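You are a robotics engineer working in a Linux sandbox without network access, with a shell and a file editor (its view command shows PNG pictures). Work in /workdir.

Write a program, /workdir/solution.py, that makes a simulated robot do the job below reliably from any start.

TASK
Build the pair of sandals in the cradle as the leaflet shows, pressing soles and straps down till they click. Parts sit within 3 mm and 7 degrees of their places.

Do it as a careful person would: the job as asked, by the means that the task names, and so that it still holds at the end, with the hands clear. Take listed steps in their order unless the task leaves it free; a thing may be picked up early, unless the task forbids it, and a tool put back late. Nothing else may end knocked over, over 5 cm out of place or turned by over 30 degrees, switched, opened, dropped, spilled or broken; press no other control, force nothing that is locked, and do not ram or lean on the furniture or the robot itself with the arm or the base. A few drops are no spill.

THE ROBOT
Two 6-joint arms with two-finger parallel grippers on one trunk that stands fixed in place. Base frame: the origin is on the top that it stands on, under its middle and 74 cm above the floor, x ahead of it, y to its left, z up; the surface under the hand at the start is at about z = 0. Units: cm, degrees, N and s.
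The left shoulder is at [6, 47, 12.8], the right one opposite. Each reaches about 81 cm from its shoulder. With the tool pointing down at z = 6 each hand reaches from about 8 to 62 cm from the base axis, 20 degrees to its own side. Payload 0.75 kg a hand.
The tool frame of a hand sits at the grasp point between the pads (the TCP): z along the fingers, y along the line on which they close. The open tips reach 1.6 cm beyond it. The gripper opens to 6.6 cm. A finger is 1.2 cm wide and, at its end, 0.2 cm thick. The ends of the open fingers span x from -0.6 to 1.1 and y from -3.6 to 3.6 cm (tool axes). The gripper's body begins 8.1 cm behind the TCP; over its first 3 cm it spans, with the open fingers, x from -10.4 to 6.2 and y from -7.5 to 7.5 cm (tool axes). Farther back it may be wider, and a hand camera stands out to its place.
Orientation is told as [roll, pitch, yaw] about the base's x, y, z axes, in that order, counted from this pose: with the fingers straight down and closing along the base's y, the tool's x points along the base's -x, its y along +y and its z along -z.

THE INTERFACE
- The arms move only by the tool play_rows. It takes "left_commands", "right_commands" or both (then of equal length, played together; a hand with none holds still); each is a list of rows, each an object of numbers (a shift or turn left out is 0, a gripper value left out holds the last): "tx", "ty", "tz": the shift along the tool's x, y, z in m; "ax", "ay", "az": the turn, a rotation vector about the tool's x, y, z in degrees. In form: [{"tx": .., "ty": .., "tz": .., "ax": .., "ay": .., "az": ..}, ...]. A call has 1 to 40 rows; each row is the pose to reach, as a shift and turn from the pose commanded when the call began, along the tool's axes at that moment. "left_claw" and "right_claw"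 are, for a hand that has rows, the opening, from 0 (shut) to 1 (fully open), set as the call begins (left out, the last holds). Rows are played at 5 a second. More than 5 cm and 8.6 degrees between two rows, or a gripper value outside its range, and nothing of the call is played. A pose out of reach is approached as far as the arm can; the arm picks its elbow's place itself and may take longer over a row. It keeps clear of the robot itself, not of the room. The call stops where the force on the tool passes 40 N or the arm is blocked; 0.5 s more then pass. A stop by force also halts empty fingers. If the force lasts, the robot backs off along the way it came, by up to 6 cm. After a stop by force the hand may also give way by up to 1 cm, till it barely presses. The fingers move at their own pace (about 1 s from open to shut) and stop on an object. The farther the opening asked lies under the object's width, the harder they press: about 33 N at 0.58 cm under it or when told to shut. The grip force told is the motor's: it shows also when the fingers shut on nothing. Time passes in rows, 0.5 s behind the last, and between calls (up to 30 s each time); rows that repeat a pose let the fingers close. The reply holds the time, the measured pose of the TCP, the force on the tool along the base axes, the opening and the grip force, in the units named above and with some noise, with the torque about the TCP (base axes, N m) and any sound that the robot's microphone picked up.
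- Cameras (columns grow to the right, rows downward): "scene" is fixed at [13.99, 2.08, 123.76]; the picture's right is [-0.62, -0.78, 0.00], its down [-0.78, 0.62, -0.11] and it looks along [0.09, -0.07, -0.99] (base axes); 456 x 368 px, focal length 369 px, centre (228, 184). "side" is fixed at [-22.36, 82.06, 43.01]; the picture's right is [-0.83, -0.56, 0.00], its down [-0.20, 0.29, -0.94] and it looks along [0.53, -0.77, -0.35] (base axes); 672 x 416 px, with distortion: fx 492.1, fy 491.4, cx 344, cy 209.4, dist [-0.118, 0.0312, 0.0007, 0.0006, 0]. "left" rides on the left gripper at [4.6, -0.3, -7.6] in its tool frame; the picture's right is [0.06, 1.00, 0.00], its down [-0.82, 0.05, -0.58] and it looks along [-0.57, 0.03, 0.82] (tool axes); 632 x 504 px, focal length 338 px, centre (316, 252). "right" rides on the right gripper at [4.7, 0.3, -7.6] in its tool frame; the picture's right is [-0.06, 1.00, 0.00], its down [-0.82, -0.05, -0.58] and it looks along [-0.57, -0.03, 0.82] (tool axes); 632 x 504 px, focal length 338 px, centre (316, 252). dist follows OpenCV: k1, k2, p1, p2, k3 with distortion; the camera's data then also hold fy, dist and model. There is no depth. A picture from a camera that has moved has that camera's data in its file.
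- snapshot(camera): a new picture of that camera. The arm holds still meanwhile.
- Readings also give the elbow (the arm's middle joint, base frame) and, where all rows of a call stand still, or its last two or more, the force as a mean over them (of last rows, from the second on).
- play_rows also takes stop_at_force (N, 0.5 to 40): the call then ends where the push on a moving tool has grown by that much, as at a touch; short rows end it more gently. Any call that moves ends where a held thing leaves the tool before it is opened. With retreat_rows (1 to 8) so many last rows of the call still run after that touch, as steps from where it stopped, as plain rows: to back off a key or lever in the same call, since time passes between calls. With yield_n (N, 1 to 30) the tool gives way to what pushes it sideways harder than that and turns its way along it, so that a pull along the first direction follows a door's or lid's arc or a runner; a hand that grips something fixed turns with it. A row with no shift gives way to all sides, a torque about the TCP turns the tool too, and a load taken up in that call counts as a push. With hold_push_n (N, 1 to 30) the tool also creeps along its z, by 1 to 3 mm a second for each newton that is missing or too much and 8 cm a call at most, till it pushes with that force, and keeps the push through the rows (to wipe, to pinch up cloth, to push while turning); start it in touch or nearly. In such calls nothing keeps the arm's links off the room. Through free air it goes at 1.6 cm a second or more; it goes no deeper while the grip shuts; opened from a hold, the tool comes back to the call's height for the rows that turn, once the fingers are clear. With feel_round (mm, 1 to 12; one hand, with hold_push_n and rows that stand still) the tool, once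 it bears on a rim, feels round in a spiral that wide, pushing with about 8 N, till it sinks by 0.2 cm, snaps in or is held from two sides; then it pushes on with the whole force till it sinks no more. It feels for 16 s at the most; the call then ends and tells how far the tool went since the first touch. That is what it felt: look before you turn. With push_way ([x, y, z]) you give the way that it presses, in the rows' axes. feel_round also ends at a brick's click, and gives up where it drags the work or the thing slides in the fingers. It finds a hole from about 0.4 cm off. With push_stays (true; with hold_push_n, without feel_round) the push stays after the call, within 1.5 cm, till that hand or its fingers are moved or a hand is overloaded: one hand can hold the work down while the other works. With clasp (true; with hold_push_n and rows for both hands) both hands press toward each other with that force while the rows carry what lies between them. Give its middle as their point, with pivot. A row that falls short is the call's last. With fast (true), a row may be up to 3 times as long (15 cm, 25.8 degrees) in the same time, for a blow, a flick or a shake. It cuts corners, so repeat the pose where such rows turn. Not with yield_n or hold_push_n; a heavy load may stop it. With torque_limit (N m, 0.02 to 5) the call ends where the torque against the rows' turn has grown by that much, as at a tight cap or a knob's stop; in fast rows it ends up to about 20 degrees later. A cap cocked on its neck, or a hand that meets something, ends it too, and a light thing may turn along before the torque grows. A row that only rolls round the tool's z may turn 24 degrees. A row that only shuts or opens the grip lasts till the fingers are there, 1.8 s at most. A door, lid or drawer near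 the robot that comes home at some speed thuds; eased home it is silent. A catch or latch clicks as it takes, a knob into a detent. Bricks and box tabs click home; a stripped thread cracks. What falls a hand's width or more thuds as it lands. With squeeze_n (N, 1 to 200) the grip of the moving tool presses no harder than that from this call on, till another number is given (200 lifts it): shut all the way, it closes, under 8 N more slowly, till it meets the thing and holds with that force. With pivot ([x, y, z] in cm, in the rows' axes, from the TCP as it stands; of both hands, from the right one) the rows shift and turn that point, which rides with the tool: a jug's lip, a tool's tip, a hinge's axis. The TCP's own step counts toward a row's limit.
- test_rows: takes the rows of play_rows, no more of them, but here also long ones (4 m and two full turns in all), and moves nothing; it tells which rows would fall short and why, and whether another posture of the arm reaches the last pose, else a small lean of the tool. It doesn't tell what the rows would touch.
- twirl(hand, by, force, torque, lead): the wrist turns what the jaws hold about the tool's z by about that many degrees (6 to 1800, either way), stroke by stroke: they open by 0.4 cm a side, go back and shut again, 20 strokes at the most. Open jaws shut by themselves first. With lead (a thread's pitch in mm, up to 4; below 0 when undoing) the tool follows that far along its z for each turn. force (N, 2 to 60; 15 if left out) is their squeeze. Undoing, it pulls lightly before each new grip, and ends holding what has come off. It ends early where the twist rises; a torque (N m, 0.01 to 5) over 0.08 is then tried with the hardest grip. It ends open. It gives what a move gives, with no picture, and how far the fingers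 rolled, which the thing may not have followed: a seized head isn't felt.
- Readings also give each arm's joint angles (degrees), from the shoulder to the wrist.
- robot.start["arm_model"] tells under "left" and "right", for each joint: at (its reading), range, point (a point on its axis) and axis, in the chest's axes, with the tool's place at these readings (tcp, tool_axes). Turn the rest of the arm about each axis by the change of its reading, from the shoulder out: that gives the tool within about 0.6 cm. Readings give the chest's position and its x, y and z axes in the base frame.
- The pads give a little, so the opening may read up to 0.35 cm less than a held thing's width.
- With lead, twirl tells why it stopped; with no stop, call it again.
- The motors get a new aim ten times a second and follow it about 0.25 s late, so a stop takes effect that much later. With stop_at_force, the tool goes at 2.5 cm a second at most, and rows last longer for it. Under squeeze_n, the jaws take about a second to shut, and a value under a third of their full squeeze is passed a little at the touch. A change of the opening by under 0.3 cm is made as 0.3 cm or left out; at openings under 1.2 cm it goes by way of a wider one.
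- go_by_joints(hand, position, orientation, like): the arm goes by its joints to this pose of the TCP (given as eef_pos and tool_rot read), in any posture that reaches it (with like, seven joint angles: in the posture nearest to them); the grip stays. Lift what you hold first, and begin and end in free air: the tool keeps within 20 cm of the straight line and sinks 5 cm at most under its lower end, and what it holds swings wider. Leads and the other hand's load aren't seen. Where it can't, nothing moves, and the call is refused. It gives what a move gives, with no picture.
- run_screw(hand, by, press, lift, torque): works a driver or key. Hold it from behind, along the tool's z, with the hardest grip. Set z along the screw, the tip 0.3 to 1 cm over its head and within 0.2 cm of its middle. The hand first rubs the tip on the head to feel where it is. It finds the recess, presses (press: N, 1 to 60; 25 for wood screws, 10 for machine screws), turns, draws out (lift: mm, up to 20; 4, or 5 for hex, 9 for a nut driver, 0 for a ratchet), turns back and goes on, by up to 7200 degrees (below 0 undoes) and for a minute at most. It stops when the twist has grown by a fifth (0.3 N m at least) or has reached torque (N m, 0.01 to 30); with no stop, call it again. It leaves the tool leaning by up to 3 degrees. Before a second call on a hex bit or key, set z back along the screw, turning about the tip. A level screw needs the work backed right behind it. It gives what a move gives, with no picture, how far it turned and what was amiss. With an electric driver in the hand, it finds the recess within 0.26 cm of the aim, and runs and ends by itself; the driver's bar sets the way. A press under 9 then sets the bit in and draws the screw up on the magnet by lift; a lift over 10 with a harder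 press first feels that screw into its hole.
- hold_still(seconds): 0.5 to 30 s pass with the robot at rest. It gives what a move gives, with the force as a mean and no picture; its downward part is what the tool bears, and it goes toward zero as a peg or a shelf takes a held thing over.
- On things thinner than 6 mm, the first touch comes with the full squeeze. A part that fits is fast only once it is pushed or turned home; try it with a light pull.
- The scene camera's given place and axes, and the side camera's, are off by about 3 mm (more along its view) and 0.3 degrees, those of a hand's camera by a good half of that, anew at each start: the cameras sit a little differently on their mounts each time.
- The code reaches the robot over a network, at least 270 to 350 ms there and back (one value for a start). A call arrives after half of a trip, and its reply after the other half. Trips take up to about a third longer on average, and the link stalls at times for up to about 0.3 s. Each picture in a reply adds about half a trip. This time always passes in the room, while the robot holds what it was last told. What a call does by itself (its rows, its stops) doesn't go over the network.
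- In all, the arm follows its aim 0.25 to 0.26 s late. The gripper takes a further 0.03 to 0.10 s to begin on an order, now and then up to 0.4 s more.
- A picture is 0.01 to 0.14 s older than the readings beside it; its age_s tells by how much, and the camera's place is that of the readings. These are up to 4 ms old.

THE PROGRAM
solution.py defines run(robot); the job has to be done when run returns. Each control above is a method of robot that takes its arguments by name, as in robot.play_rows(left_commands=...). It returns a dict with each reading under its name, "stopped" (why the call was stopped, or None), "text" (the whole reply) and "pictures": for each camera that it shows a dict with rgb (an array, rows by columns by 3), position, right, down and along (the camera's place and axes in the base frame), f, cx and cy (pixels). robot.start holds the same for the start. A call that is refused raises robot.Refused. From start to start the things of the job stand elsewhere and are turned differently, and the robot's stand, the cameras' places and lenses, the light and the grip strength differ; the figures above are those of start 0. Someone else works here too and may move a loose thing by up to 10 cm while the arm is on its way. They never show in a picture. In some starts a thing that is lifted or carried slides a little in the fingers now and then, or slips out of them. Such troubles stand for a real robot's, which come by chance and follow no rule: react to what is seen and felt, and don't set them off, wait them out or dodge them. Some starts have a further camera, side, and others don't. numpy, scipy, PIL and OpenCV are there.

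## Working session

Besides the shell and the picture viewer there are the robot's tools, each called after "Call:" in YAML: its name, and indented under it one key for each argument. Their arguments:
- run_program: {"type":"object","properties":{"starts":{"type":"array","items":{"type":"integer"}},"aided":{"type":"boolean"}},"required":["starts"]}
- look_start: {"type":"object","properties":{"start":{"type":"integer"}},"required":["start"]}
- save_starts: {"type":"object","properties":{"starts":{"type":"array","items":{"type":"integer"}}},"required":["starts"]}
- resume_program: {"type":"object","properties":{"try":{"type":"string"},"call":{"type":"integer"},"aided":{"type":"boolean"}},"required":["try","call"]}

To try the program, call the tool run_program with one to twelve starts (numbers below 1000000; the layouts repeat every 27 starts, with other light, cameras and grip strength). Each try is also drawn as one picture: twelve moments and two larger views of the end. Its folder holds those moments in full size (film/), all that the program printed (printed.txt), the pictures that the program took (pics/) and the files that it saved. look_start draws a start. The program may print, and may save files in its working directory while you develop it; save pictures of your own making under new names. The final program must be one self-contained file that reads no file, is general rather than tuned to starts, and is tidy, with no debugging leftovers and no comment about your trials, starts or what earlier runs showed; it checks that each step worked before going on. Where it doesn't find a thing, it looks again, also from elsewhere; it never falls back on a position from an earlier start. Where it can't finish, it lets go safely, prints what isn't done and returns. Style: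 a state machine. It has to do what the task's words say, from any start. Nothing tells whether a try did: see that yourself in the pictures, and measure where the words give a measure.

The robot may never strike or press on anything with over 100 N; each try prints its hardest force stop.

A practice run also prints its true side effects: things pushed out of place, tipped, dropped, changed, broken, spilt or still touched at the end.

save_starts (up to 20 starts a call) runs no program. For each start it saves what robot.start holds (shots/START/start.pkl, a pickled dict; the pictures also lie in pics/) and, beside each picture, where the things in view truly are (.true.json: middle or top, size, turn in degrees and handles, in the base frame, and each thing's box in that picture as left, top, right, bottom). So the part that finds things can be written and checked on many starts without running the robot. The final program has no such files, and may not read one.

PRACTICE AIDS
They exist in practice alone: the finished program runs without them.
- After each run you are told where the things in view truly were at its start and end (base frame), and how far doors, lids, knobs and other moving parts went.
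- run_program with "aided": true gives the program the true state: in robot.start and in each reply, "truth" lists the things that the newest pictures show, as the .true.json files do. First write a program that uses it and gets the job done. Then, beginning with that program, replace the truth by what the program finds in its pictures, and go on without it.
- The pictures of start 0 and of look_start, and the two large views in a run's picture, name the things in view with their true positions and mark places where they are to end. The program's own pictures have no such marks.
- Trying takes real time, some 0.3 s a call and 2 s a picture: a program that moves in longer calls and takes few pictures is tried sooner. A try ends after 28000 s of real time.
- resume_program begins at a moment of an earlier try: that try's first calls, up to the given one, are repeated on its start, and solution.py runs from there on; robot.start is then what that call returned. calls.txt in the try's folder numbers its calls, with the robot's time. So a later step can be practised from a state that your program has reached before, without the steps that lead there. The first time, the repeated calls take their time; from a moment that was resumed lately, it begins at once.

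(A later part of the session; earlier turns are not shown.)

Call:
run_program:
  starts: [155,174,175,176,177,178,179,180,181,182,183,184]

```text
start 155: the program ran to its end; ended at 1673 s after 878 calls; force stops 0; side effects: none; picture: runs/041_start155/film.png
truly, at the start (base frame, cm): left outsole middle [46.2, 42.7, 0.8], turned 171.0 degrees; heel cushion middle [58.6, 25.5, 0.8], turned -17.0 degrees; right outsole middle [28.6, -25.8, 0.8], turned 175.0 degrees; heel cushion middle [12.4, -34.5, 0.8], turned 173.0 degrees; left cork midsole middle [23.1, 12.5, 0.9], turned 135.0 degrees; left footbed middle [27.5, 27.1, 0.4], turned 7.0 degrees; heel strap middle [21.8, 39.4, 0.9], turned 11.0 degrees; ankle strap middle [54.2, 17.3, 0.8], turned -160.0 degrees; middle strap middle [36.8, 10.0, 0.8], turned 168.0 degrees; toe strap middle [28.1, 31.1, 1.2], turned 89.0 degrees; right cork midsole middle [30.7, -35.7, 0.9], turned 0.0 degrees; right footbed middle [30.5, -46.1, 0.4], turned -5.0 degrees; heel strap middle [47.6, -13.0, 0.9], turned -145.0 degrees; ankle strap middle [47.6, -6.5, 0.8], turned 16.0 degrees; middle strap middle [16.3, -58.5, 0.8], turned 159.0 degrees; toe strap middle [24.7, -59.9, 0.8], turned 33.0 degrees
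truly, at the end (base frame, cm): left outsole middle [32.1, -2.4, 2.0], turned 0.0 degrees; heel cushion middle [25.9, -2.3, 3.4], turned -34.0 degrees; right outsole middle [32.2, -13.6, 2.0], turned 0.0 degrees; heel cushion middle [25.9, -13.6, 3.4], turned 138.0 degrees; left cork midsole middle [32.1, -2.4, 3.0], turned 0.0 degrees; left footbed middle [32.1, -2.4, 3.9], turned 0.0 degrees; heel strap middle [26.3, -2.3, 5.1], turned 0.0 degrees; ankle strap middle [31.5, -2.2, 5.4], turned -180.0 degrees; middle strap middle [34.4, -2.2, 4.9], turned 180.0 degrees; toe strap middle [37.3, -2.5, 4.5], turned -179.0 degrees; right cork midsole middle [32.2, -13.6, 3.0], turned 0.0 degrees; right footbed middle [32.2, -13.6, 3.9], turned 0.0 degrees; heel strap middle [26.3, -13.7, 5.1], turned 0.0 degrees; ankle strap middle [31.5, -13.8, 5.4], turned -180.0 degrees; middle strap middle [34.4, -13.7, 4.9], turned 180.0 degrees; toe strap middle [37.4, -13.5, 4.5], turned -179.0 degrees
Both sandals are built.
Slides in the fingers: 1. Troubles: none.

start 174: the program ran to its end; ended at 1408 s after 735 calls; force stops 0; side effects: none; picture: runs/041_start174/film.png
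truly, at the start (base frame, cm): left outsole middle [28.1, 8.1, 0.8], turned 0.0 degrees; heel cushion middle [59.2, 18.3, 0.8], turned -163.0 degrees; right outsole middle [31.2, -26.0, 0.8], turned 5.0 degrees; heel cushion middle [42.4, -33.9, 0.8], turned 29.0 degrees; left cork midsole middle [32.5, 19.6, 0.9], turned 11.0 degrees; left footbed middle [33.1, 30.8, 0.4], turned 5.0 degrees; heel strap middle [47.2, 2.8, 1.0], turned -6.0 degrees; ankle strap middle [16.5, -6.6, 0.8], turned -162.0 degrees; middle strap middle [41.4, 33.6, 1.1], turned 24.0 degrees; toe strap middle [47.0, 26.7, 2.0], turned 91.0 degrees; right cork midsole middle [30.7, -35.6, 0.9], turned 0.0 degrees; right footbed middle [26.2, -47.5, 0.4], turned -22.0 degrees; heel strap middle [37.9, -58.2, 0.9], turned -37.0 degrees; ankle strap middle [51.5, -12.3, 0.8], turned 134.0 degrees; middle strap middle [41.6, -47.4, 0.8], turned -64.0 degrees; toe strap middle [55.9, -45.7, 0.8], turned -19.0 degrees
truly, at the end (base frame, cm): left outsole middle [32.2, -2.5, 2.0], turned 0.0 degrees; heel cushion middle [25.9, -2.4, 3.4], turned -121.0 degrees; right outsole middle [32.3, -13.6, 2.0], turned 0.0 degrees; heel cushion middle [26.0, -13.7, 3.4], turned 11.0 degrees; left cork midsole middle [32.2, -2.5, 3.0], turned 1.0 degrees; left footbed middle [32.2, -2.5, 3.9], turned 1.0 degrees; heel strap middle [26.3, -2.4, 5.1], turned 0.0 degrees; ankle strap middle [31.5, -2.3, 5.4], turned -179.0 degrees; middle strap middle [34.4, -2.3, 4.9], turned -180.0 degrees; toe strap middle [37.3, -2.5, 4.5], turned -179.0 degrees; right cork midsole middle [32.3, -13.6, 3.0], turned 0.0 degrees; right footbed middle [32.3, -13.6, 3.9], turned 1.0 degrees; heel strap middle [26.4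, -13.8, 5.1], turned 0.0 degrees; ankle strap middle [31.6, -13.8, 5.4], turned -180.0 degrees; middle strap middle [34.5, -13.7, 4.9], turned -179.0 degrees; toe strap middle [37.4, -13.4, 4.5], turned -179.0 degrees
Both sandals are built.
Slides in the fingers: 1. Troubles: none.

start 175: the program ran to its end; ended at 1561 s after 830 calls; force stops 0; side effects: none; picture: runs/041_start175/film.png
truly, at the start (base frame, cm): left outsole middle [30.0, 14.8, 0.8], turned 0.0 degrees; heel cushion middle [56.3, 35.9, 0.8], turned -63.0 degrees; right outsole middle [30.8, -19.5, 0.8], turned 1.0 degrees; heel cushion middle [58.1, -46.4, 0.8], turned 67.0 degrees; left cork midsole middle [28.9, 24.9, 0.9], turned 10.0 degrees; left footbed middle [32.3, 35.6, 0.4], turned -7.0 degrees; heel strap middle [31.5, 47.7, 0.9], turned -12.0 degrees; ankle strap middle [62.0, 24.0, 0.8], turned -109.0 degrees; middle strap middle [39.7, 38.0, 1.2], turned 76.0 degrees; toe strap middle [27.6, 37.0, 1.5], turned 96.0 degrees; right cork midsole middle [29.4, -30.3, 0.9], turned 2.0 degrees; right footbed middle [31.8, -42.5, 0.4], turned -22.0 degrees; heel strap middle [31.1, -44.9, 1.2], turned -97.0 degrees; ankle strap middle [62.1, -32.6, 0.8], turned 93.0 degrees; middle strap middle [9.3, -28.6, 0.8], turned -9.0 degrees; toe strap middle [42.1, -30.1, 0.8], turned 42.0 degrees
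truly, at the end (base frame, cm): left outsole middle [32.2, 2.6, 2.0], turned 0.0 degrees; heel cushion middle [26.0, 2.7, 3.4], turned -65.0 degrees; right outsole middle [32.2, -8.5, 2.0], turned 0.0 degrees; heel cushion middle [26.0, -8.5, 3.4], turned 10.0 degrees; left cork midsole middle [32.2, 2.6, 3.0], turned 0.0 degrees; left footbed middle [32.2, 2.6, 3.9], turned -1.0 degrees; heel strap middle [26.4, 2.8, 5.1], turned -1.0 degrees; ankle strap middle [31.5, 2.8, 5.4], turned 179.0 degrees; middle strap middle [34.5, 2.8, 4.9], turned 179.0 degrees; toe strap middle [37.4, 2.5, 4.5], turned 180.0 degrees; right cork midsole middle [32.2, -8.5, 3.0], turned -1.0 degrees; right footbed middle [32.2, -8.6, 3.9], turned -1.0 degrees; heel strap middle [26.4, -8.6, 5.1], turned -1.0 degrees; ankle strap middle [31.5, -8.8, 5.4], turned 180.0 degrees; middle strap middle [34.5, -8.7, 4.9], turned 180.0 degrees; toe strap middle [37.4, -8.5, 4.5], turned 180.0 degrees
Both sandals are built.
Slides in the fingers: 0. Troubles: the middle strap isn't where it was.

start 176: the program ran to its end; ended at 1454 s after 763 calls; force stops 0; side effects: none; picture: runs/041_start176/film.png
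truly, at the start (base frame, cm): left outsole middle [28.7, 14.5, 0.8], turned 7.0 degrees; heel cushion middle [56.8, 36.1, 0.8], turned -41.0 degrees; right outsole middle [23.4, -20.5, 0.8], turned -7.0 degrees; heel cushion middle [25.5, -57.1, 0.8], turned -48.0 degrees; left cork midsole middle [33.0, 24.7, 0.9], turned 6.0 degrees; left footbed middle [30.7, 34.6, 0.4], turned 0.0 degrees; heel strap middle [38.1, 45.0, 0.9], turned -130.0 degrees; ankle strap middle [46.9, 3.3, 0.8], turned 125.0 degrees; middle strap middle [15.0, 33.2, 0.8], turned -72.0 degrees; toe strap middle [25.1, 48.9, 0.8], turned -53.0 degrees; right cork midsole middle [29.8, -30.1, 0.9], turned -1.0 degrees; right footbed middle [25.9, -45.2, 0.4], turned 5.0 degrees; heel strap middle [31.7, -42.4, 1.2], turned -110.0 degrees; ankle strap middle [39.9, -19.8, 0.8], turned -163.0 degrees; middle strap middle [41.7, -50.6, 0.8], turned -70.0 degrees; toe strap middle [60.9, -45.9, 0.8], turned 59.0 degrees
truly, at the end (base frame, cm): left outsole middle [32.2, 2.6, 2.0], turned 0.0 degrees; heel cushion middle [26.0, 2.6, 3.4], turned -167.0 degrees; right outsole middle [32.2, -8.5, 2.0], turned 0.0 degrees; heel cushion middle [25.9, -8.6, 3.4], turned -54.0 degrees; left cork midsole middle [32.2, 2.6, 3.0], turned 0.0 degrees; left footbed middle [32.2, 2.6, 3.9], turned -1.0 degrees; heel strap middle [26.4, 2.8, 5.1], turned 0.0 degrees; ankle strap middle [31.6, 2.8, 5.4], turned 179.0 degrees; middle strap middle [34.5, 2.7, 4.9], turned 179.0 degrees; toe strap middle [37.4, 2.4, 4.5], turned 179.0 degrees; right cork midsole middle [32.2, -8.5, 3.0], turned 0.0 degrees; right footbed middle [32.2, -8.5, 3.9], turned 0.0 degrees; heel strap middle [26.3, -8.6, 5.1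], turned 0.0 degrees; ankle strap middle [31.5, -8.7, 5.4], turned 180.0 degrees; middle strap middle [34.4, -8.7, 4.9], turned -180.0 degrees; toe strap middle [37.3, -8.4, 4.5], turned 180.0 degrees
Both sandals are built.
Slides in the fingers: 0. Troubles: none.

start 177: the program ran to its end; ended at 1350 s after 669 calls; force stops 0; side effects: none; picture: runs/041_start177/film.png
truly, at the start (base frame, cm): left outsole middle [30.7, 14.7, 0.8], turned 0.0 degrees; heel cushion middle [62.3, 18.8, 0.8], turned -146.0 degrees; right outsole middle [28.9, -20.8, 0.8], turned 3.0 degrees; heel cushion middle [59.7, -40.1, 0.8], turned -123.0 degrees; left cork midsole middle [24.1, 23.8, 0.9], turned 177.0 degrees; left footbed middle [25.6, 38.3, 0.4], turned 2.0 degrees; heel strap middle [33.4, 45.3, 0.9], turned 96.0 degrees; ankle strap middle [59.6, 42.3, 0.8], turned 60.0 degrees; middle strap middle [43.0, 16.4, 0.8], turned -1.0 degrees; toe strap middle [49.3, 46.7, 0.8], turned -42.0 degrees; right cork midsole middle [30.2, -31.1, 0.9], turned -5.0 degrees; right footbed middle [27.0, -42.0, 0.4], turned 0.0 degrees; heel strap middle [26.3, -54.0, 0.9], turned 61.0 degrees; ankle strap middle [21.8, -12.9, 2.9], turned 32.0 degrees; middle strap middle [52.5, -41.0, 0.8], turned 65.0 degrees; toe strap middle [35.4, -45.9, 1.2], turned -52.0 degrees
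truly, at the end (base frame, cm): left outsole middle [32.2, 2.5, 2.0], turned 0.0 degrees; heel cushion middle [26.0, 2.6, 3.4], turned 87.0 degrees; right outsole middle [32.2, -8.6, 2.0], turned 0.0 degrees; heel cushion middle [25.9, -8.5, 3.4], turned -125.0 degrees; left cork midsole middle [32.2, 2.5, 3.0], turned 0.0 degrees; left footbed middle [32.2, 2.5, 3.9], turned 0.0 degrees; heel strap middle [26.4, 2.6, 5.1], turned 0.0 degrees; ankle strap middle [31.5, 2.7, 5.4], turned 180.0 degrees; middle strap middle [34.5, 2.7, 4.9], turned 180.0 degrees; toe strap middle [37.4, 2.4, 4.5], turned 179.0 degrees; right cork midsole middle [32.2, -8.6, 3.0], turned -1.0 degrees; right footbed middle [32.2, -8.6, 3.9], turned -1.0 degrees; heel strap middle [26.3, -8.6, 5.1], turned 0.0 degrees; ankle strap middle [31.5, -8.8, 5.4], turned 179.0 degrees; middle strap middle [34.4, -8.8, 4.9], turned 179.0 degrees; toe strap middle [37.3, -8.5, 4.5], turned 180.0 degrees
Both sandals are built.
Slides in the fingers: 0. Troubles: the outsole isn't where it was.

start 178: the program ran to its end; ended at 1590 s after 816 calls; force stops 0; side effects: none; picture: runs/041_start178/film.png
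truly, at the start (base frame, cm): left outsole middle [58.5, 34.9, 0.8], turned 109.0 degrees; heel cushion middle [18.8, 47.6, 0.8], turned 71.0 degrees; right outsole middle [23.4, -21.0, 0.8], turned -4.0 degrees; heel cushion middle [34.8, -49.5, 0.8], turned -130.0 degrees; left cork midsole middle [12.7, 22.0, 0.9], turned 166.0 degrees; left footbed middle [33.4, 29.5, 0.4], turned -6.0 degrees; heel strap middle [45.1, 10.9, 1.6], turned 140.0 degrees; ankle strap middle [36.1, 28.9, 1.5], turned 177.0 degrees; middle strap middle [28.9, 16.1, 0.8], turned -88.0 degrees; toe strap middle [29.5, 42.2, 0.8], turned 14.0 degrees; right cork midsole middle [31.8, -30.9, 0.9], turned 5.0 degrees; right footbed middle [29.2, -40.2, 0.4], turned -1.0 degrees; heel strap middle [27.5, -43.2, 1.1], turned -7.0 degrees; ankle strap middle [63.8, -32.9, 0.8], turned -28.0 degrees; middle strap middle [52.4, -35.2, 0.8], turned -97.0 degrees; toe strap middle [42.4, -52.0, 0.8], turned 166.0 degrees
truly, at the end (base frame, cm): left outsole middle [32.3, 2.5, 2.0], turned 0.0 degrees; heel cushion middle [26.0, 2.5, 3.4], turned 79.0 degrees; right outsole middle [32.2, -8.6, 2.0], turned 0.0 degrees; heel cushion middle [26.0, -8.6, 3.4], turned -145.0 degrees; left cork midsole middle [32.3, 2.5, 3.0], turned 0.0 degrees; left footbed middle [32.3, 2.5, 3.9], turned 1.0 degrees; heel strap middle [26.4, 2.6, 5.1], turned 0.0 degrees; ankle strap middle [31.6, 2.7, 5.4], turned -180.0 degrees; middle strap middle [34.5, 2.7, 4.9], turned -180.0 degrees; toe strap middle [37.4, 2.4, 4.5], turned -180.0 degrees; right cork midsole middle [32.2, -8.6, 3.0], turned 0.0 degrees; right footbed middle [32.2, -8.6, 3.9], turned 0.0 degrees; heel strap middle [26.4, -8.7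, 5.1], turned -1.0 degrees; ankle strap middle [31.5, -8.8, 5.4], turned 179.0 degrees; middle strap middle [34.5, -8.7, 4.9], turned 180.0 degrees; toe strap middle [37.4, -8.5, 4.5], turned -179.0 degrees
Both sandals are built.
Slides in the fingers: 1. Troubles: the outsole isn't where it was.

start 179: the program ran to its end; ended at 1484 s after 781 calls; force stops 1, the hardest at 41 N; side effects: none; picture: runs/041_start179/film.png
truly, at the start (base frame, cm): left outsole middle [27.3, 13.9, 0.8], turned 8.0 degrees; heel cushion middle [30.8, 41.7, 0.8], turned -170.0 degrees; right outsole middle [23.1, -20.2, 0.8], turned -171.0 degrees; heel cushion middle [42.8, -54.2, 0.8], turned -121.0 degrees; left cork midsole middle [30.4, 23.8, 0.9], turned -1.0 degrees; left footbed middle [30.7, 34.6, 0.4], turned 0.0 degrees; heel strap middle [28.2, 48.0, 0.9], turned 10.0 degrees; ankle strap middle [40.2, 48.8, 0.8], turned -68.0 degrees; middle strap middle [56.8, 31.5, 0.8], turned -153.0 degrees; toe strap middle [25.0, 32.7, 1.4], turned -105.0 degrees; right cork midsole middle [21.4, -31.0, 0.9], turned -5.0 degrees; right footbed middle [34.0, -44.6, 0.4], turned 4.0 degrees; heel strap middle [64.3, -25.1, 0.9], turned -28.0 degrees; ankle strap middle [46.3, -4.8, 0.8], turned 133.0 degrees; middle strap middle [37.8, -33.7, 0.8], turned -108.0 degrees; toe strap middle [24.5, -48.1, 1.2], turned -160.0 degrees
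truly, at the end (base frame, cm): left outsole middle [32.1, 2.6, 2.0], turned 0.0 degrees; heel cushion middle [25.9, 2.6, 3.4], turned 155.0 degrees; right outsole middle [32.2, -8.6, 2.0], turned 0.0 degrees; heel cushion middle [26.0, -8.6, 3.4], turned 123.0 degrees; left cork midsole middle [32.1, 2.6, 3.0], turned 0.0 degrees; left footbed middle [32.1, 2.6, 3.9], turned 0.0 degrees; heel strap middle [26.3, 2.7, 5.1], turned 0.0 degrees; ankle strap middle [31.4, 2.8, 5.4], turned 180.0 degrees; middle strap middle [34.4, 2.8, 4.9], turned 179.0 degrees; toe strap middle [37.3, 2.5, 4.5], turned -180.0 degrees; right cork midsole middle [32.2, -8.6, 3.0], turned 0.0 degrees; right footbed middle [32.2, -8.6, 3.9], turned 0.0 degrees; heel strap middle [26.4, -8.7, 5.1], turned -1.0 degrees; ankle strap middle [31.5, -8.8, 5.4], turned -179.0 degrees; middle strap middle [34.5, -8.7, 4.9], turned -180.0 degrees; toe strap middle [37.4, -8.4, 4.5], turned -180.0 degrees
Both sandals are built.
Slides in the fingers: 0. Troubles: the middle strap isn't where it was; stopped in row 9 (right hand): the force on the tool passed its limit at 41 N (the readings are from after the stop); the commanded pose is now the measured one.

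start 180: the program ran to its end; ended at 1361 s after 690 calls; force stops 0; side effects: none; picture: runs/041_start180/film.png
truly, at the start (base frame, cm): left outsole middle [23.8, 19.5, 0.8], turned -120.0 degrees; heel cushion middle [40.9, 47.9, 0.8], turned 22.0 degrees; right outsole middle [30.5, -20.4, 0.8], turned 8.0 degrees; heel cushion middle [8.0, -17.1, 0.8], turned -42.0 degrees; left cork midsole middle [47.4, -4.4, 0.9], turned 90.0 degrees; left footbed middle [20.2, 35.5, 0.4], turned -4.0 degrees; heel strap middle [30.5, 35.3, 1.0], turned -102.0 degrees; ankle strap middle [37.5, 23.7, 0.8], turned -9.0 degrees; middle strap middle [36.0, 42.2, 0.8], turned 144.0 degrees; toe strap middle [54.3, 21.4, 0.8], turned 169.0 degrees; right cork midsole middle [30.3, -30.5, 0.9], turned -2.0 degrees; right footbed middle [32.3, -40.0, 0.4], turned 3.0 degrees; heel strap middle [37.9, -48.3, 0.9], turned -173.0 degrees; ankle strap middle [11.8, -2.4, 0.8], turned 179.0 degrees; middle strap middle [65.3, -41.2, 0.8], turned -88.0 degrees; toe strap middle [54.7, -34.7, 0.8], turned 30.0 degrees
truly, at the end (base frame, cm): heel cushion middle [26.0, 2.5, 3.4], turned -138.0 degrees; right outsole middle [32.3, -8.5, 2.0], turned 0.0 degrees; heel cushion middle [26.0, -8.5, 3.4], turned -61.0 degrees; left cork midsole middle [32.2, 2.5, 3.0], turned 1.0 degrees; left footbed middle [32.2, 2.6, 3.9], turned 0.0 degrees; heel strap middle [26.4, 2.6, 5.1], turned 0.0 degrees; ankle strap middle [31.5, 2.8, 5.4], turned -180.0 degrees; middle strap middle [34.5, 2.7, 4.9], turned -180.0 degrees; toe strap middle [37.4, 2.5, 4.5], turned -180.0 degrees; right cork midsole middle [32.3, -8.5, 3.0], turned 0.0 degrees; right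 footbed middle [32.3, -8.5, 3.9], turned 0.0 degrees; heel strap middle [26.4, -8.6, 5.1], turned 0.0 degrees; ankle strap middle [31.6, -8.7, 5.4], turned -180.0 degrees; middle strap middle [34.5, -8.7, 4.9], turned 180.0 degrees; toe strap middle [37.4, -8.4, 4.5], turned -180.0 degrees
Both sandals are built.
Slides in the fingers: 1. Troubles: none.

start 181: the program ran to its end; ended at 1394 s after 728 calls; force stops 0; side effects: none; picture: runs/041_start181/film.png
truly, at the start (base frame, cm): left outsole middle [31.2, 13.1, 0.8], turned -7.0 degrees; heel cushion middle [21.0, 47.0, 0.8], turned -169.0 degrees; right outsole middle [30.7, -20.7, 0.8], turned 0.0 degrees; heel cushion middle [40.0, -50.4, 0.8], turned -5.0 degrees; left cork midsole middle [23.6, 24.5, 0.9], turned -3.0 degrees; left footbed middle [27.6, 37.1, 0.4], turned 26.0 degrees; heel strap middle [43.3, 41.7, 0.9], turned 93.0 degrees; ankle strap middle [65.3, 28.4, 0.8], turned -63.0 degrees; middle strap middle [48.2, 1.7, 0.8], turned -89.0 degrees; toe strap middle [33.7, 40.9, 1.3], turned 11.0 degrees; right cork midsole middle [19.4, -30.6, 0.9], turned -1.0 degrees; right footbed middle [24.5, -42.9, 0.4], turned -10.0 degrees; heel strap middle [24.1, -56.0, 0.9], turned 152.0 degrees; ankle strap middle [39.2, -31.5, 0.8], turned -89.0 degrees; middle strap middle [25.6, -43.3, 1.5], turned 169.0 degrees; toe strap middle [58.1, -37.0, 0.8], turned -113.0 degrees
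truly, at the end (base frame, cm): left outsole middle [32.2, 2.6, 2.0], turned 0.0 degrees; heel cushion middle [25.9, 2.6, 3.4], turned 160.0 degrees; right outsole middle [32.2, -8.5, 2.0], turned 0.0 degrees; heel cushion middle [26.0, -8.5, 3.4], turned -160.0 degrees; left cork midsole middle [32.2, 2.6, 3.0], turned 0.0 degrees; left footbed middle [32.2, 2.6, 3.9], turned 0.0 degrees; heel strap middle [26.4, 2.7, 5.1], turned 0.0 degrees; ankle strap middle [31.5, 2.8, 5.4], turned 180.0 degrees; middle strap middle [34.4, 2.8, 4.9], turned 180.0 degrees; toe strap middle [37.4, 2.4, 4.5], turned 180.0 degrees; right cork midsole middle [32.2, -8.5, 3.0], turned 0.0 degrees; right footbed middle [32.2, -8.5, 3.9], turned 0.0 degrees; heel strap middle [26.3, -8.7, 5.1], turned 0.0 degrees; ankle strap middle [31.5, -8.7, 5.4], turned -180.0 degrees; middle strap middle [34.4, -8.6, 4.9], turned -180.0 degrees; toe strap middle [37.3, -8.3, 4.5], turned -180.0 degrees
Both sandals are built.
Slides in the fingers: 0. Troubles: none.

start 182: the program ran to its end; ended at 1896 s after 940 calls; force stops 0; side effects: none; picture: runs/041_start182/film.png
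truly, at the start (base frame, cm): left outsole middle [46.2, 42.7, 0.8], turned 171.0 degrees; heel cushion middle [58.6, 25.6, 0.8], turned -17.0 degrees; right outsole middle [28.6, -25.8, 0.8], turned 175.0 degrees; heel cushion middle [12.4, -34.5, 0.8], turned 173.0 degrees; left cork midsole middle [23.1, 12.6, 0.9], turned 135.0 degrees; left footbed middle [27.5, 27.1, 0.4], turned 7.0 degrees; heel strap middle [21.8, 39.4, 0.9], turned 11.0 degrees; ankle strap middle [54.2, 17.3, 0.8], turned -160.0 degrees; middle strap middle [36.8, 10.0, 0.8], turned 168.0 degrees; toe strap middle [28.1, 31.1, 1.2], turned 89.0 degrees; right cork midsole middle [30.7, -35.6, 0.9], turned 0.0 degrees; right footbed middle [30.5, -46.1, 0.4], turned -5.0 degrees; heel strap middle [47.6, -13.0, 0.9], turned -145.0 degrees; ankle strap middle [47.6, -6.5, 0.8], turned 17.0 degrees; middle strap middle [16.3, -58.5, 0.8], turned 159.0 degrees; toe strap middle [24.7, -59.9, 0.8], turned 33.0 degrees
truly, at the end (base frame, cm): left outsole middle [32.3, -2.4, 2.0], turned 0.0 degrees; heel cushion middle [26.0, -2.3, 3.4], turned -169.0 degrees; right outsole middle [32.2, -13.5, 2.0], turned 0.0 degrees; heel cushion middle [26.0, -13.5, 3.4], turned 28.0 degrees; left cork midsole middle [32.3, -2.4, 3.0], turned 0.0 degrees; left footbed middle [32.3, -2.4, 3.9], turned -1.0 degrees; heel strap middle [26.4, -2.2, 5.1], turned 0.0 degrees; ankle strap middle [31.6, -2.2, 5.4], turned 179.0 degrees; middle strap middle [34.5, -2.3, 4.9], turned 179.0 degrees; toe strap middle [37.4, -2.6, 4.5], turned 180.0 degrees; right cork midsole middle [32.2, -13.5, 3.0], turned 0.0 degrees; right footbed middle [32.2, -13.5, 3.9], turned 0.0 degrees; heel strap middle [26.4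, -13.7, 5.1], turned 0.0 degrees; ankle strap middle [31.5, -13.8, 5.4], turned -180.0 degrees; middle strap middle [34.5, -13.7, 4.9], turned -179.0 degrees; toe strap middle [37.4, -13.4, 4.5], turned 180.0 degrees
Both sandals are built.
Slides in the fingers: 1. Troubles: the outsole doesn't lie in its place; the outsole doesn't lie in its place; the cork midsole doesn't lie in its place.

start 183: the program ran to its end; ended at 1400 s after 701 calls; force stops 0; side effects: none; picture: runs/041_start183/film.png
truly, at the start (base frame, cm): left outsole middle [30.7, 14.7, 0.8], turned 0.0 degrees; heel cushion middle [32.8, 50.7, 0.8], turned -88.0 degrees; right outsole middle [29.5, -18.8, 0.8], turned 173.0 degrees; heel cushion middle [53.3, -45.4, 0.8], turned 10.0 degrees; left cork midsole middle [24.4, 24.2, 0.9], turned -5.0 degrees; left footbed middle [25.1, 35.0, 0.4], turned 12.0 degrees; heel strap middle [43.0, 14.3, 0.9], turned 86.0 degrees; ankle strap middle [60.3, 36.3, 0.8], turned 20.0 degrees; middle strap middle [17.2, 7.9, 0.8], turned -156.0 degrees; toe strap middle [53.4, 34.3, 0.8], turned -156.0 degrees; right cork midsole middle [28.9, -30.2, 0.9], turned -5.0 degrees; right footbed middle [30.8, -40.7, 0.4], turned -2.0 degrees; heel strap middle [33.0, -56.7, 0.9], turned -28.0 degrees; ankle strap middle [36.1, -48.4, 0.8], turned 132.0 degrees; middle strap middle [29.2, -44.3, 1.2], turned -127.0 degrees; toe strap middle [43.3, -24.6, 0.8], turned 30.0 degrees
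truly, at the end (base frame, cm): left outsole middle [32.2, 2.5, 2.0], turned 0.0 degrees; heel cushion middle [26.0, 2.5, 3.4], turned 129.0 degrees; right outsole middle [32.2, -8.5, 2.0], turned 0.0 degrees; heel cushion middle [26.0, -8.6, 3.4], turned 9.0 degrees; left cork midsole middle [32.2, 2.5, 3.0], turned 1.0 degrees; left footbed middle [32.2, 2.6, 3.9], turned 1.0 degrees; heel strap middle [26.4, 2.6, 5.1], turned 1.0 degrees; ankle strap middle [31.5, 2.8, 5.4], turned -180.0 degrees; middle strap middle [34.5, 2.7, 4.9], turned -180.0 degrees; toe strap middle [37.4, 2.5, 4.5], turned -180.0 degrees; right cork midsole middle [32.2, -8.5, 3.0], turned 0.0 degrees; right footbed middle [32.2, -8.5, 3.9], turned 0.0 degrees; heel strap middle [26.4, -8.7, 5.1], turned -1.0 degrees; ankle strap middle [31.6, -8.7, 5.4], turned 180.0 degrees; middle strap middle [34.5, -8.7, 4.9], turned -180.0 degrees; toe strap middle [37.4, -8.4, 4.5], turned 180.0 degrees
Both sandals are built.
Slides in the fingers: 0. Troubles: the middle strap isn't where it was.

start 184: the program ran to its end; ended at 1435 s after 738 calls; force stops 0; side effects: none; picture: runs/041_start184/film.png
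truly, at the start (base frame, cm): left outsole middle [30.7, 14.7, 0.8], turned 0.0 degrees; heel cushion middle [39.8, 23.2, 0.8], turned 0.0 degrees; right outsole middle [48.0, -3.9, 0.8], turned 88.0 degrees; heel cushion middle [42.8, -52.5, 0.8], turned 176.0 degrees; left cork midsole middle [20.5, 23.3, 0.9], turned 2.0 degrees; left footbed middle [31.4, 33.6, 0.4], turned 7.0 degrees; heel strap middle [32.2, 47.0, 0.9], turned -81.0 degrees; ankle strap middle [43.2, 45.9, 0.8], turned 107.0 degrees; middle strap middle [26.8, 34.7, 1.5], turned 120.0 degrees; toe strap middle [15.6, 31.6, 0.8], turned 90.0 degrees; right cork midsole middle [31.2, -24.8, 0.9], turned 7.0 degrees; right footbed middle [31.1, -37.7, 0.4], turned 1.0 degrees; heel strap middle [33.3, -45.8, 0.9], turned -141.0 degrees; ankle strap middle [19.9, -37.5, 1.1], turned -176.0 degrees; middle strap middle [42.5, -58.6, 0.8], turned 130.0 degrees; toe strap middle [34.5, -55.8, 0.8], turned -71.0 degrees
truly, at the end (base frame, cm): left outsole middle [32.2, 2.6, 2.0], turned 0.0 degrees; heel cushion middle [26.0, 2.6, 3.4], turned -43.0 degrees; right outsole middle [32.3, -8.5, 2.0], turned 0.0 degrees; heel cushion middle [26.0, -8.6, 3.4], turned 158.0 degrees; left cork midsole middle [32.2, 2.6, 3.0], turned 0.0 degrees; left footbed middle [32.2, 2.6, 3.9], turned 0.0 degrees; heel strap middle [26.4, 2.7, 5.1], turned 0.0 degrees; ankle strap middle [31.5, 2.8, 5.4], turned 180.0 degrees; middle strap middle [34.5, 2.8, 4.9], turned 180.0 degrees; toe strap middle [37.4, 2.5, 4.5], turned 180.0 degrees; right cork midsole middle [32.3, -8.5, 3.0], turned 0.0 degrees; right footbed middle [32.3, -8.5, 3.9], turned 0.0 degrees; heel strap middle [26.4, -8.7, 5.1], turned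 0.0 degrees; ankle strap middle [31.6, -8.7, 5.4], turned 179.0 degrees; middle strap middle [34.5, -8.7, 4.9], turned 180.0 degrees; toe strap middle [37.4, -8.4, 4.5], turned -179.0 degrees
Both sandals are built.
Slides in the fingers: 2. Troubles: the cork midsole isn't where it was; the fingers didn't close on the ankle strap; the fingers didn't close on the ankle strap.
```

```bash
cd /workdir
grep -n -v -E "play_rows$|snapshot$|go_by_joints$" runs/041_start179/calls.txt | head; ls runs/041_start179/pics | wc -l; ls runs/041_start179/pics | head -8; ls runs/041_start179/film; ls runs/041_start180/film; cat dev/devrun.py; cat dev/lg.sh
```

```text
344
000_left.json
000_left.png
000_right.json
000_right.png
000_scene.json
000_scene.png
000_side.json
000_side.png
00_0s.png
01_37s.png
02_92s.png
03_137s.png
04_223s.png
05_312s.png
06_526s.png
07_724s.png
08_893s.png
09_1043s.png
10_1289s.png
11_1484s.png
00_0s.png
01_38s.png
02_89s.png
03_136s.png
04_214s.png
05_301s.png
06_474s.png
07_676s.png
08_834s.png
09_976s.png
10_1205s.png
11_1361s.png
"""Runs the job with a log of states and fits (log.txt) and a record of all replies (rec.pkl)."""
import sys,pickle,time,traceback,os; sys.path[:0]=['/workdir/src']
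import i_job,g_bench,d_arm,h_plan,c_vision
from i_job import *
np.set_printoptions(precision=2,suppress=True,linewidth=220)
STATES='set_up find_cradle calibrate search choose approach take weigh_up carry set_down aim insert push release inspect tamp press reconsider tick_off recover finish'.split()
class G: states={}; resume=None; job=None; n=0; rec=[]; looks=[]; truth=None; f=None; t0=time.time(); last=None; stop=None
def log(*a): print(*a,file=G.f,flush=True)
def fm(v,p=2): return '['+' '.join(f'{x:.{p}f}' for x in np.ravel(v))+']'
def tinfo(t): return (KINDS.index(t.kind),t.side,t.pose.copy())
def truth_near(part,spot):
    c=[t for t in G.truth or [] if t['name'].endswith(part.kind.name)]
    if not c: return ''
    t=min(c,key=lambda t:norm(t['centre']-spot)); return f"truth d={fm(spot-t['centre'])} yaw {t['yaw']} tilt {t['tilt']}"
def wrap(o,name,fn):
    old=getattr(o,name); setattr(o,name,lambda *a,**k: fn(old,*a,**k))
def call(old,s,c,**k):
    before={a.hand:None if a.command is None else a.command.copy() for a in G.job.arms}
    r=old(s,c,**k); G.n+=1
    G.rec.append(dict(n=G.n,c=c,k=k,before=before,r={x:({m:{u:w for u,w in p.items() if u!='rgb'} for m,p in v.items()} if x=='pictures' else ''.join(v) if x=='text' else v) for x,v in r.items()}))
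    if r.get('truth'): G.truth=r['truth']
    if r.get('heard'): log('    heard',G.n,r['heard'])
    if r.get('stopped'): log('    STOPPED',G.n,r['stopped'])
    return r
def look(old,a):
    v=old(a); j=G.job; v.n=G.n; b=j.bench; m=j.move
    G.looks.append(dict(n=G.n,state=G.last,hand=a.hand,opening=a.reading('opening'),errors=a.errors,lens=a.lens,told=a.told,tint=a.tint,posture=v.posture,
        fixtures=[t.pose for t in (b.cradle,*b.racks,b.leaflet)],loose=[tinfo(t) for t in b.loose],built=[tinfo(t) for t in b.built],
        part=m and tinfo(m.part),side=m and m.side,grasp=m and m.grasp and vars(m.grasp),target=m and m.target,hold=j.hold,truth=G.truth))
    return v
def alg(old,*a,**k):
    r=old(*a,**k); G.counts=r[1].sum(0); G.numbers=r[0]; return r
def confirm(old,b,part,views,*k):
    p=part.pose; r=old(b,part,views,*k); log(f'    confirm {G.n} {r} moved',fm(part.middle-put(p,part.shape.middle)),f'{apart(p,part.pose)[1]:.1f}',getattr(G,'counts',''),truth_near(part,part.middle)); return r
def held(old,view,part,hold,*a):
    r=old(view,part,hold,*a)
    if r is None: log('    held',G.n,'NONE',G.counts,view.arm.reading('opening'))
    else: log('    held',G.n,fm(to_step(shift(*-PAD)@r@inv(hold)@shift(*PAD))),G.counts,f'sq {G.numbers[6]:.3f} op',view.arm.reading('opening'),truth_near(part,put(view.arm.pose@r,part.shape.middle)))
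    return r
def register(old,b,*h):
    try: return old(b,*h)
    finally: log('    register',G.n,fm(G.numbers),G.counts)
def close_in(old,a,goal,*k):
    n=G.n; r=old(a,goal,*k); log('    close_in',G.n-n,fm(r),'rot',fm(to_step(a.pose@inv(goal))[3:],1)); return r
def sink(old,a,d,*k):
    p=a.pose
    try: return old(a,d,*k)
    finally: log(f'    sink {G.n} {d:.2f} went',fm(put(a.pose,PAD)-put(p,PAD)),'F',a.reading('contact_force'),f'proud {G.job.proud():.2f}' if G.last in('insert','push') else '')
def bear(old,a,pt,f,*k):
    p=a.pose
    try: return old(a,pt,f,*k)
    finally: log(f'    bear {G.n} {f} went',fm(put(a.pose,pt)-put(p,pt)),fm(to_step(a.pose@inv(p))[3:],1),'F',a.reading('contact_force'))
def rub(old,a,*k):
    p=a.pose
    try: return old(a,*k)
    finally: log(f'    rub {G.n} went',fm(put(a.pose,PAD)-put(p,PAD)),'F',a.reading('contact_force'),f'proud {G.job.proud() if G.job.hold is not None else 9:.2f} op',a.reading('opening'))
def place(old,b,part,side,*k):
    r=old(b,part,side,*k); o=np.abs(part.offsets_from(b.goal(part.kind,side))).max(0)
    if G.last!='choose' or r: log('    in_place',r,fm(o),fm(to_step(inv(b.goal(part.kind,side))@part.pose)),G.counts)
    return r
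def stock(old,b,views):
    r=old(b,views); log('    stock',len(views),'views:',len(b.loose),'loose',len(b.built),'built;','; '.join(f'{t.kind.name} {fm(t.middle,1)} t{np.degrees(np.arccos(t.pose[2,2])):.0f}' for t in b.loose)); return r
def desc(m):
    g=m.grasp; q0,q1=m.arm.solve(np.array([m.part.pose@g.pose,m.target@g.pose])); z=g.pose[:3,2]
    return f"{m.part.kind.name} {m.side} at {fm(m.part.middle,0)} c{m.cost:.1f} {m.arm.hand} w{g.width:.1f}+{g.opening-g.width:.1f} b{np.degrees(np.arctan2(z[0],-z[2])):.0f} q {fm(q0,0)} > {fm(q1,0)} {'' if m.builds else 'ASIDE '+fm(put(m.target,m.part.shape.middle),0)}"
def state(name):
    def f(old,j):
        G.last=name
        if name not in('carry','release','tick_off','choose'): log(f'  {name} @{G.n} {time.time()-G.t0:.0f}s')
        if name=='approach' or name=='carry' and not j.move.builds: log('MOVE' if name=='approach' else '    to',desc(j.move))
        if name=='tick_off': log('DONE',j.move.part.kind.name,j.move.side,'@',G.n)
        if name in('choose','weigh_up','aim'): keep(j,name)
        if G.stop and G.stop(j,name): return None
        try: return old(j)
        except Trouble as t: log('TROUBLE',G.n,name,t); raise
        except Exception: log('TROUBLE',G.n,name,'EXC'); log(traceback.format_exc()); raise
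        finally:
            if name in('calibrate','tick_off'): save()
    return f
def shared():
    d={f'k{i}':k for i,k in enumerate(KINDS)}; d.update({f's{i}_{s}':k.shapes[s] for i,k in enumerate(KINDS) for s in(1,-1)}); d.update(c=CRADLE,l=LEAFLET,r1=RACKS[1],r2=RACKS[-1],link=G.job.link,a0=G.job.arms[0],a1=G.job.arms[1]); return d
def bare(v):
    import copy; v=copy.copy(v); vars(v).pop('arm',None); return v
def keep(j,name):
    import io; ids={id(v):k for k,v in shared().items()}
    class P(pickle.Pickler):
        def persistent_id(s,o): return ids.get(id(o)) if not isinstance(o,np.ndarray) or o is not j.bench.room else 'room'
    b=io.BytesIO(); P(b).dump((name,{k:v for k,v in vars(j).items() if k!='views'},[{k:v for k,v in vars(a).items() if k!='sample'} for a in j.arms],j.link.clicks)); G.states[G.n]=b.getvalue()
    if 'samples' not in G.states: G.states['samples']=[bare(a.sample) for a in j.arms]
def restore(j,run,n):
    import io,glob; st=pickle.load(open(glob.glob(f'/workdir/runs/{run}*')[0]+'/rec.pkl','rb'))['states']; sh=shared()
    class U(pickle.Unpickler):
        def persistent_load(s,k): return sh.get(k)
    name,d,arms,j.link.clicks=U(io.BytesIO(st[n])).load(); vars(j).update(d); j.troubles=[]; G.n=n
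    for a,d,sm in zip(j.arms,arms,st['samples']): vars(a).update(d); a.sample=sm
    j.bench.room=room_heights(j.bench.cradle,j.bench.leaflet); j.set_up=getattr(j,name)
def save(): pickle.dump(dict(rec=G.rec,looks=G.looks,states=G.states),open('rec.pkl','wb'))
def install():
    wrap(Link,'call',call); wrap(Hand,'look',look); wrap(Bench,'confirm',confirm); wrap(i_job,'fit_held',held); wrap(Bench,'register',register)
    wrap(g_bench,'align',alg); wrap(Arm,'close_in',close_in); wrap(Arm,'sink',sink); wrap(Arm,'rub',rub); wrap(Bench,'in_place',place); wrap(Arm,'bear_down',bear); wrap(Bench,'take_stock',stock)
    for n in STATES:
        if hasattr(Job,n): wrap(Job,n,state(n))
def run(robot):
    G.f=open('log.txt','w'); install(); G.job=j=Job(robot)
    if G.resume: restore(j,*G.resume)
    try: j.run()
    except BaseException: log(traceback.format_exc()); raise
    finally: save(); print('calls',G.n,'moves',j.moves,'troubles',len(j.troubles),f'{time.time()-G.t0:.0f}s')
# ---- fault injection for practice: G.drop = {kind name: chance that the fingers open during a carry}
G.drop={}; G.most=2; G.dropped=0
def injected(old,a,postures,opening=None):
    j=G.job
    if G.last=='carry' and j.hold is not None and G.dropped<G.most and G.dice.random()<G.drop.get(j.move.part.kind.name,0):
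        G.dropped+=1; stops=[a.posture,*postures]; path=np.concatenate([np.linspace(p,q,int(np.abs(q-p).max()/2)+2)[1:] for p,q in zip(stops,stops[1:])])
        k=G.dice.integers(len(path)); old(a,path[:k+1][::-1][::4][::-1]); w=a.reading('opening'); a.grip(min(j.move.grasp.width+1.5,6.6)); a.grip(0,20)
        log('INJECTED drop',G.n,j.move.part.kind.name,fm(a.pose[:3,3],1)); a.command,a.adrift=a.posture,True; raise Stopped('held thing left the tool (injected)')
    return old(a,postures,opening)
_install=install
def install():
    _install(); wrap(Arm,'follow',injected); G.dice=np.random.default_rng(abs(hash(os.getcwd()))%10**8)
#!/bin/bash
# lg.sh RUN FROM TO : log lines between two call numbers
awk -v a=$2 -v b=$3 'match($0,/@ ?[0-9]+/){n=substr($0,RSTART+1,RLENGTH-1)+0} n>=a&&n<=b' /workdir/runs/$1*/log.txt | sed 's/\(stock.\{38\}\).*/\1/; s/ 0.00 0.00 0.00 0.00 0.00 0.00\]/]/' | cut -c1-150
```

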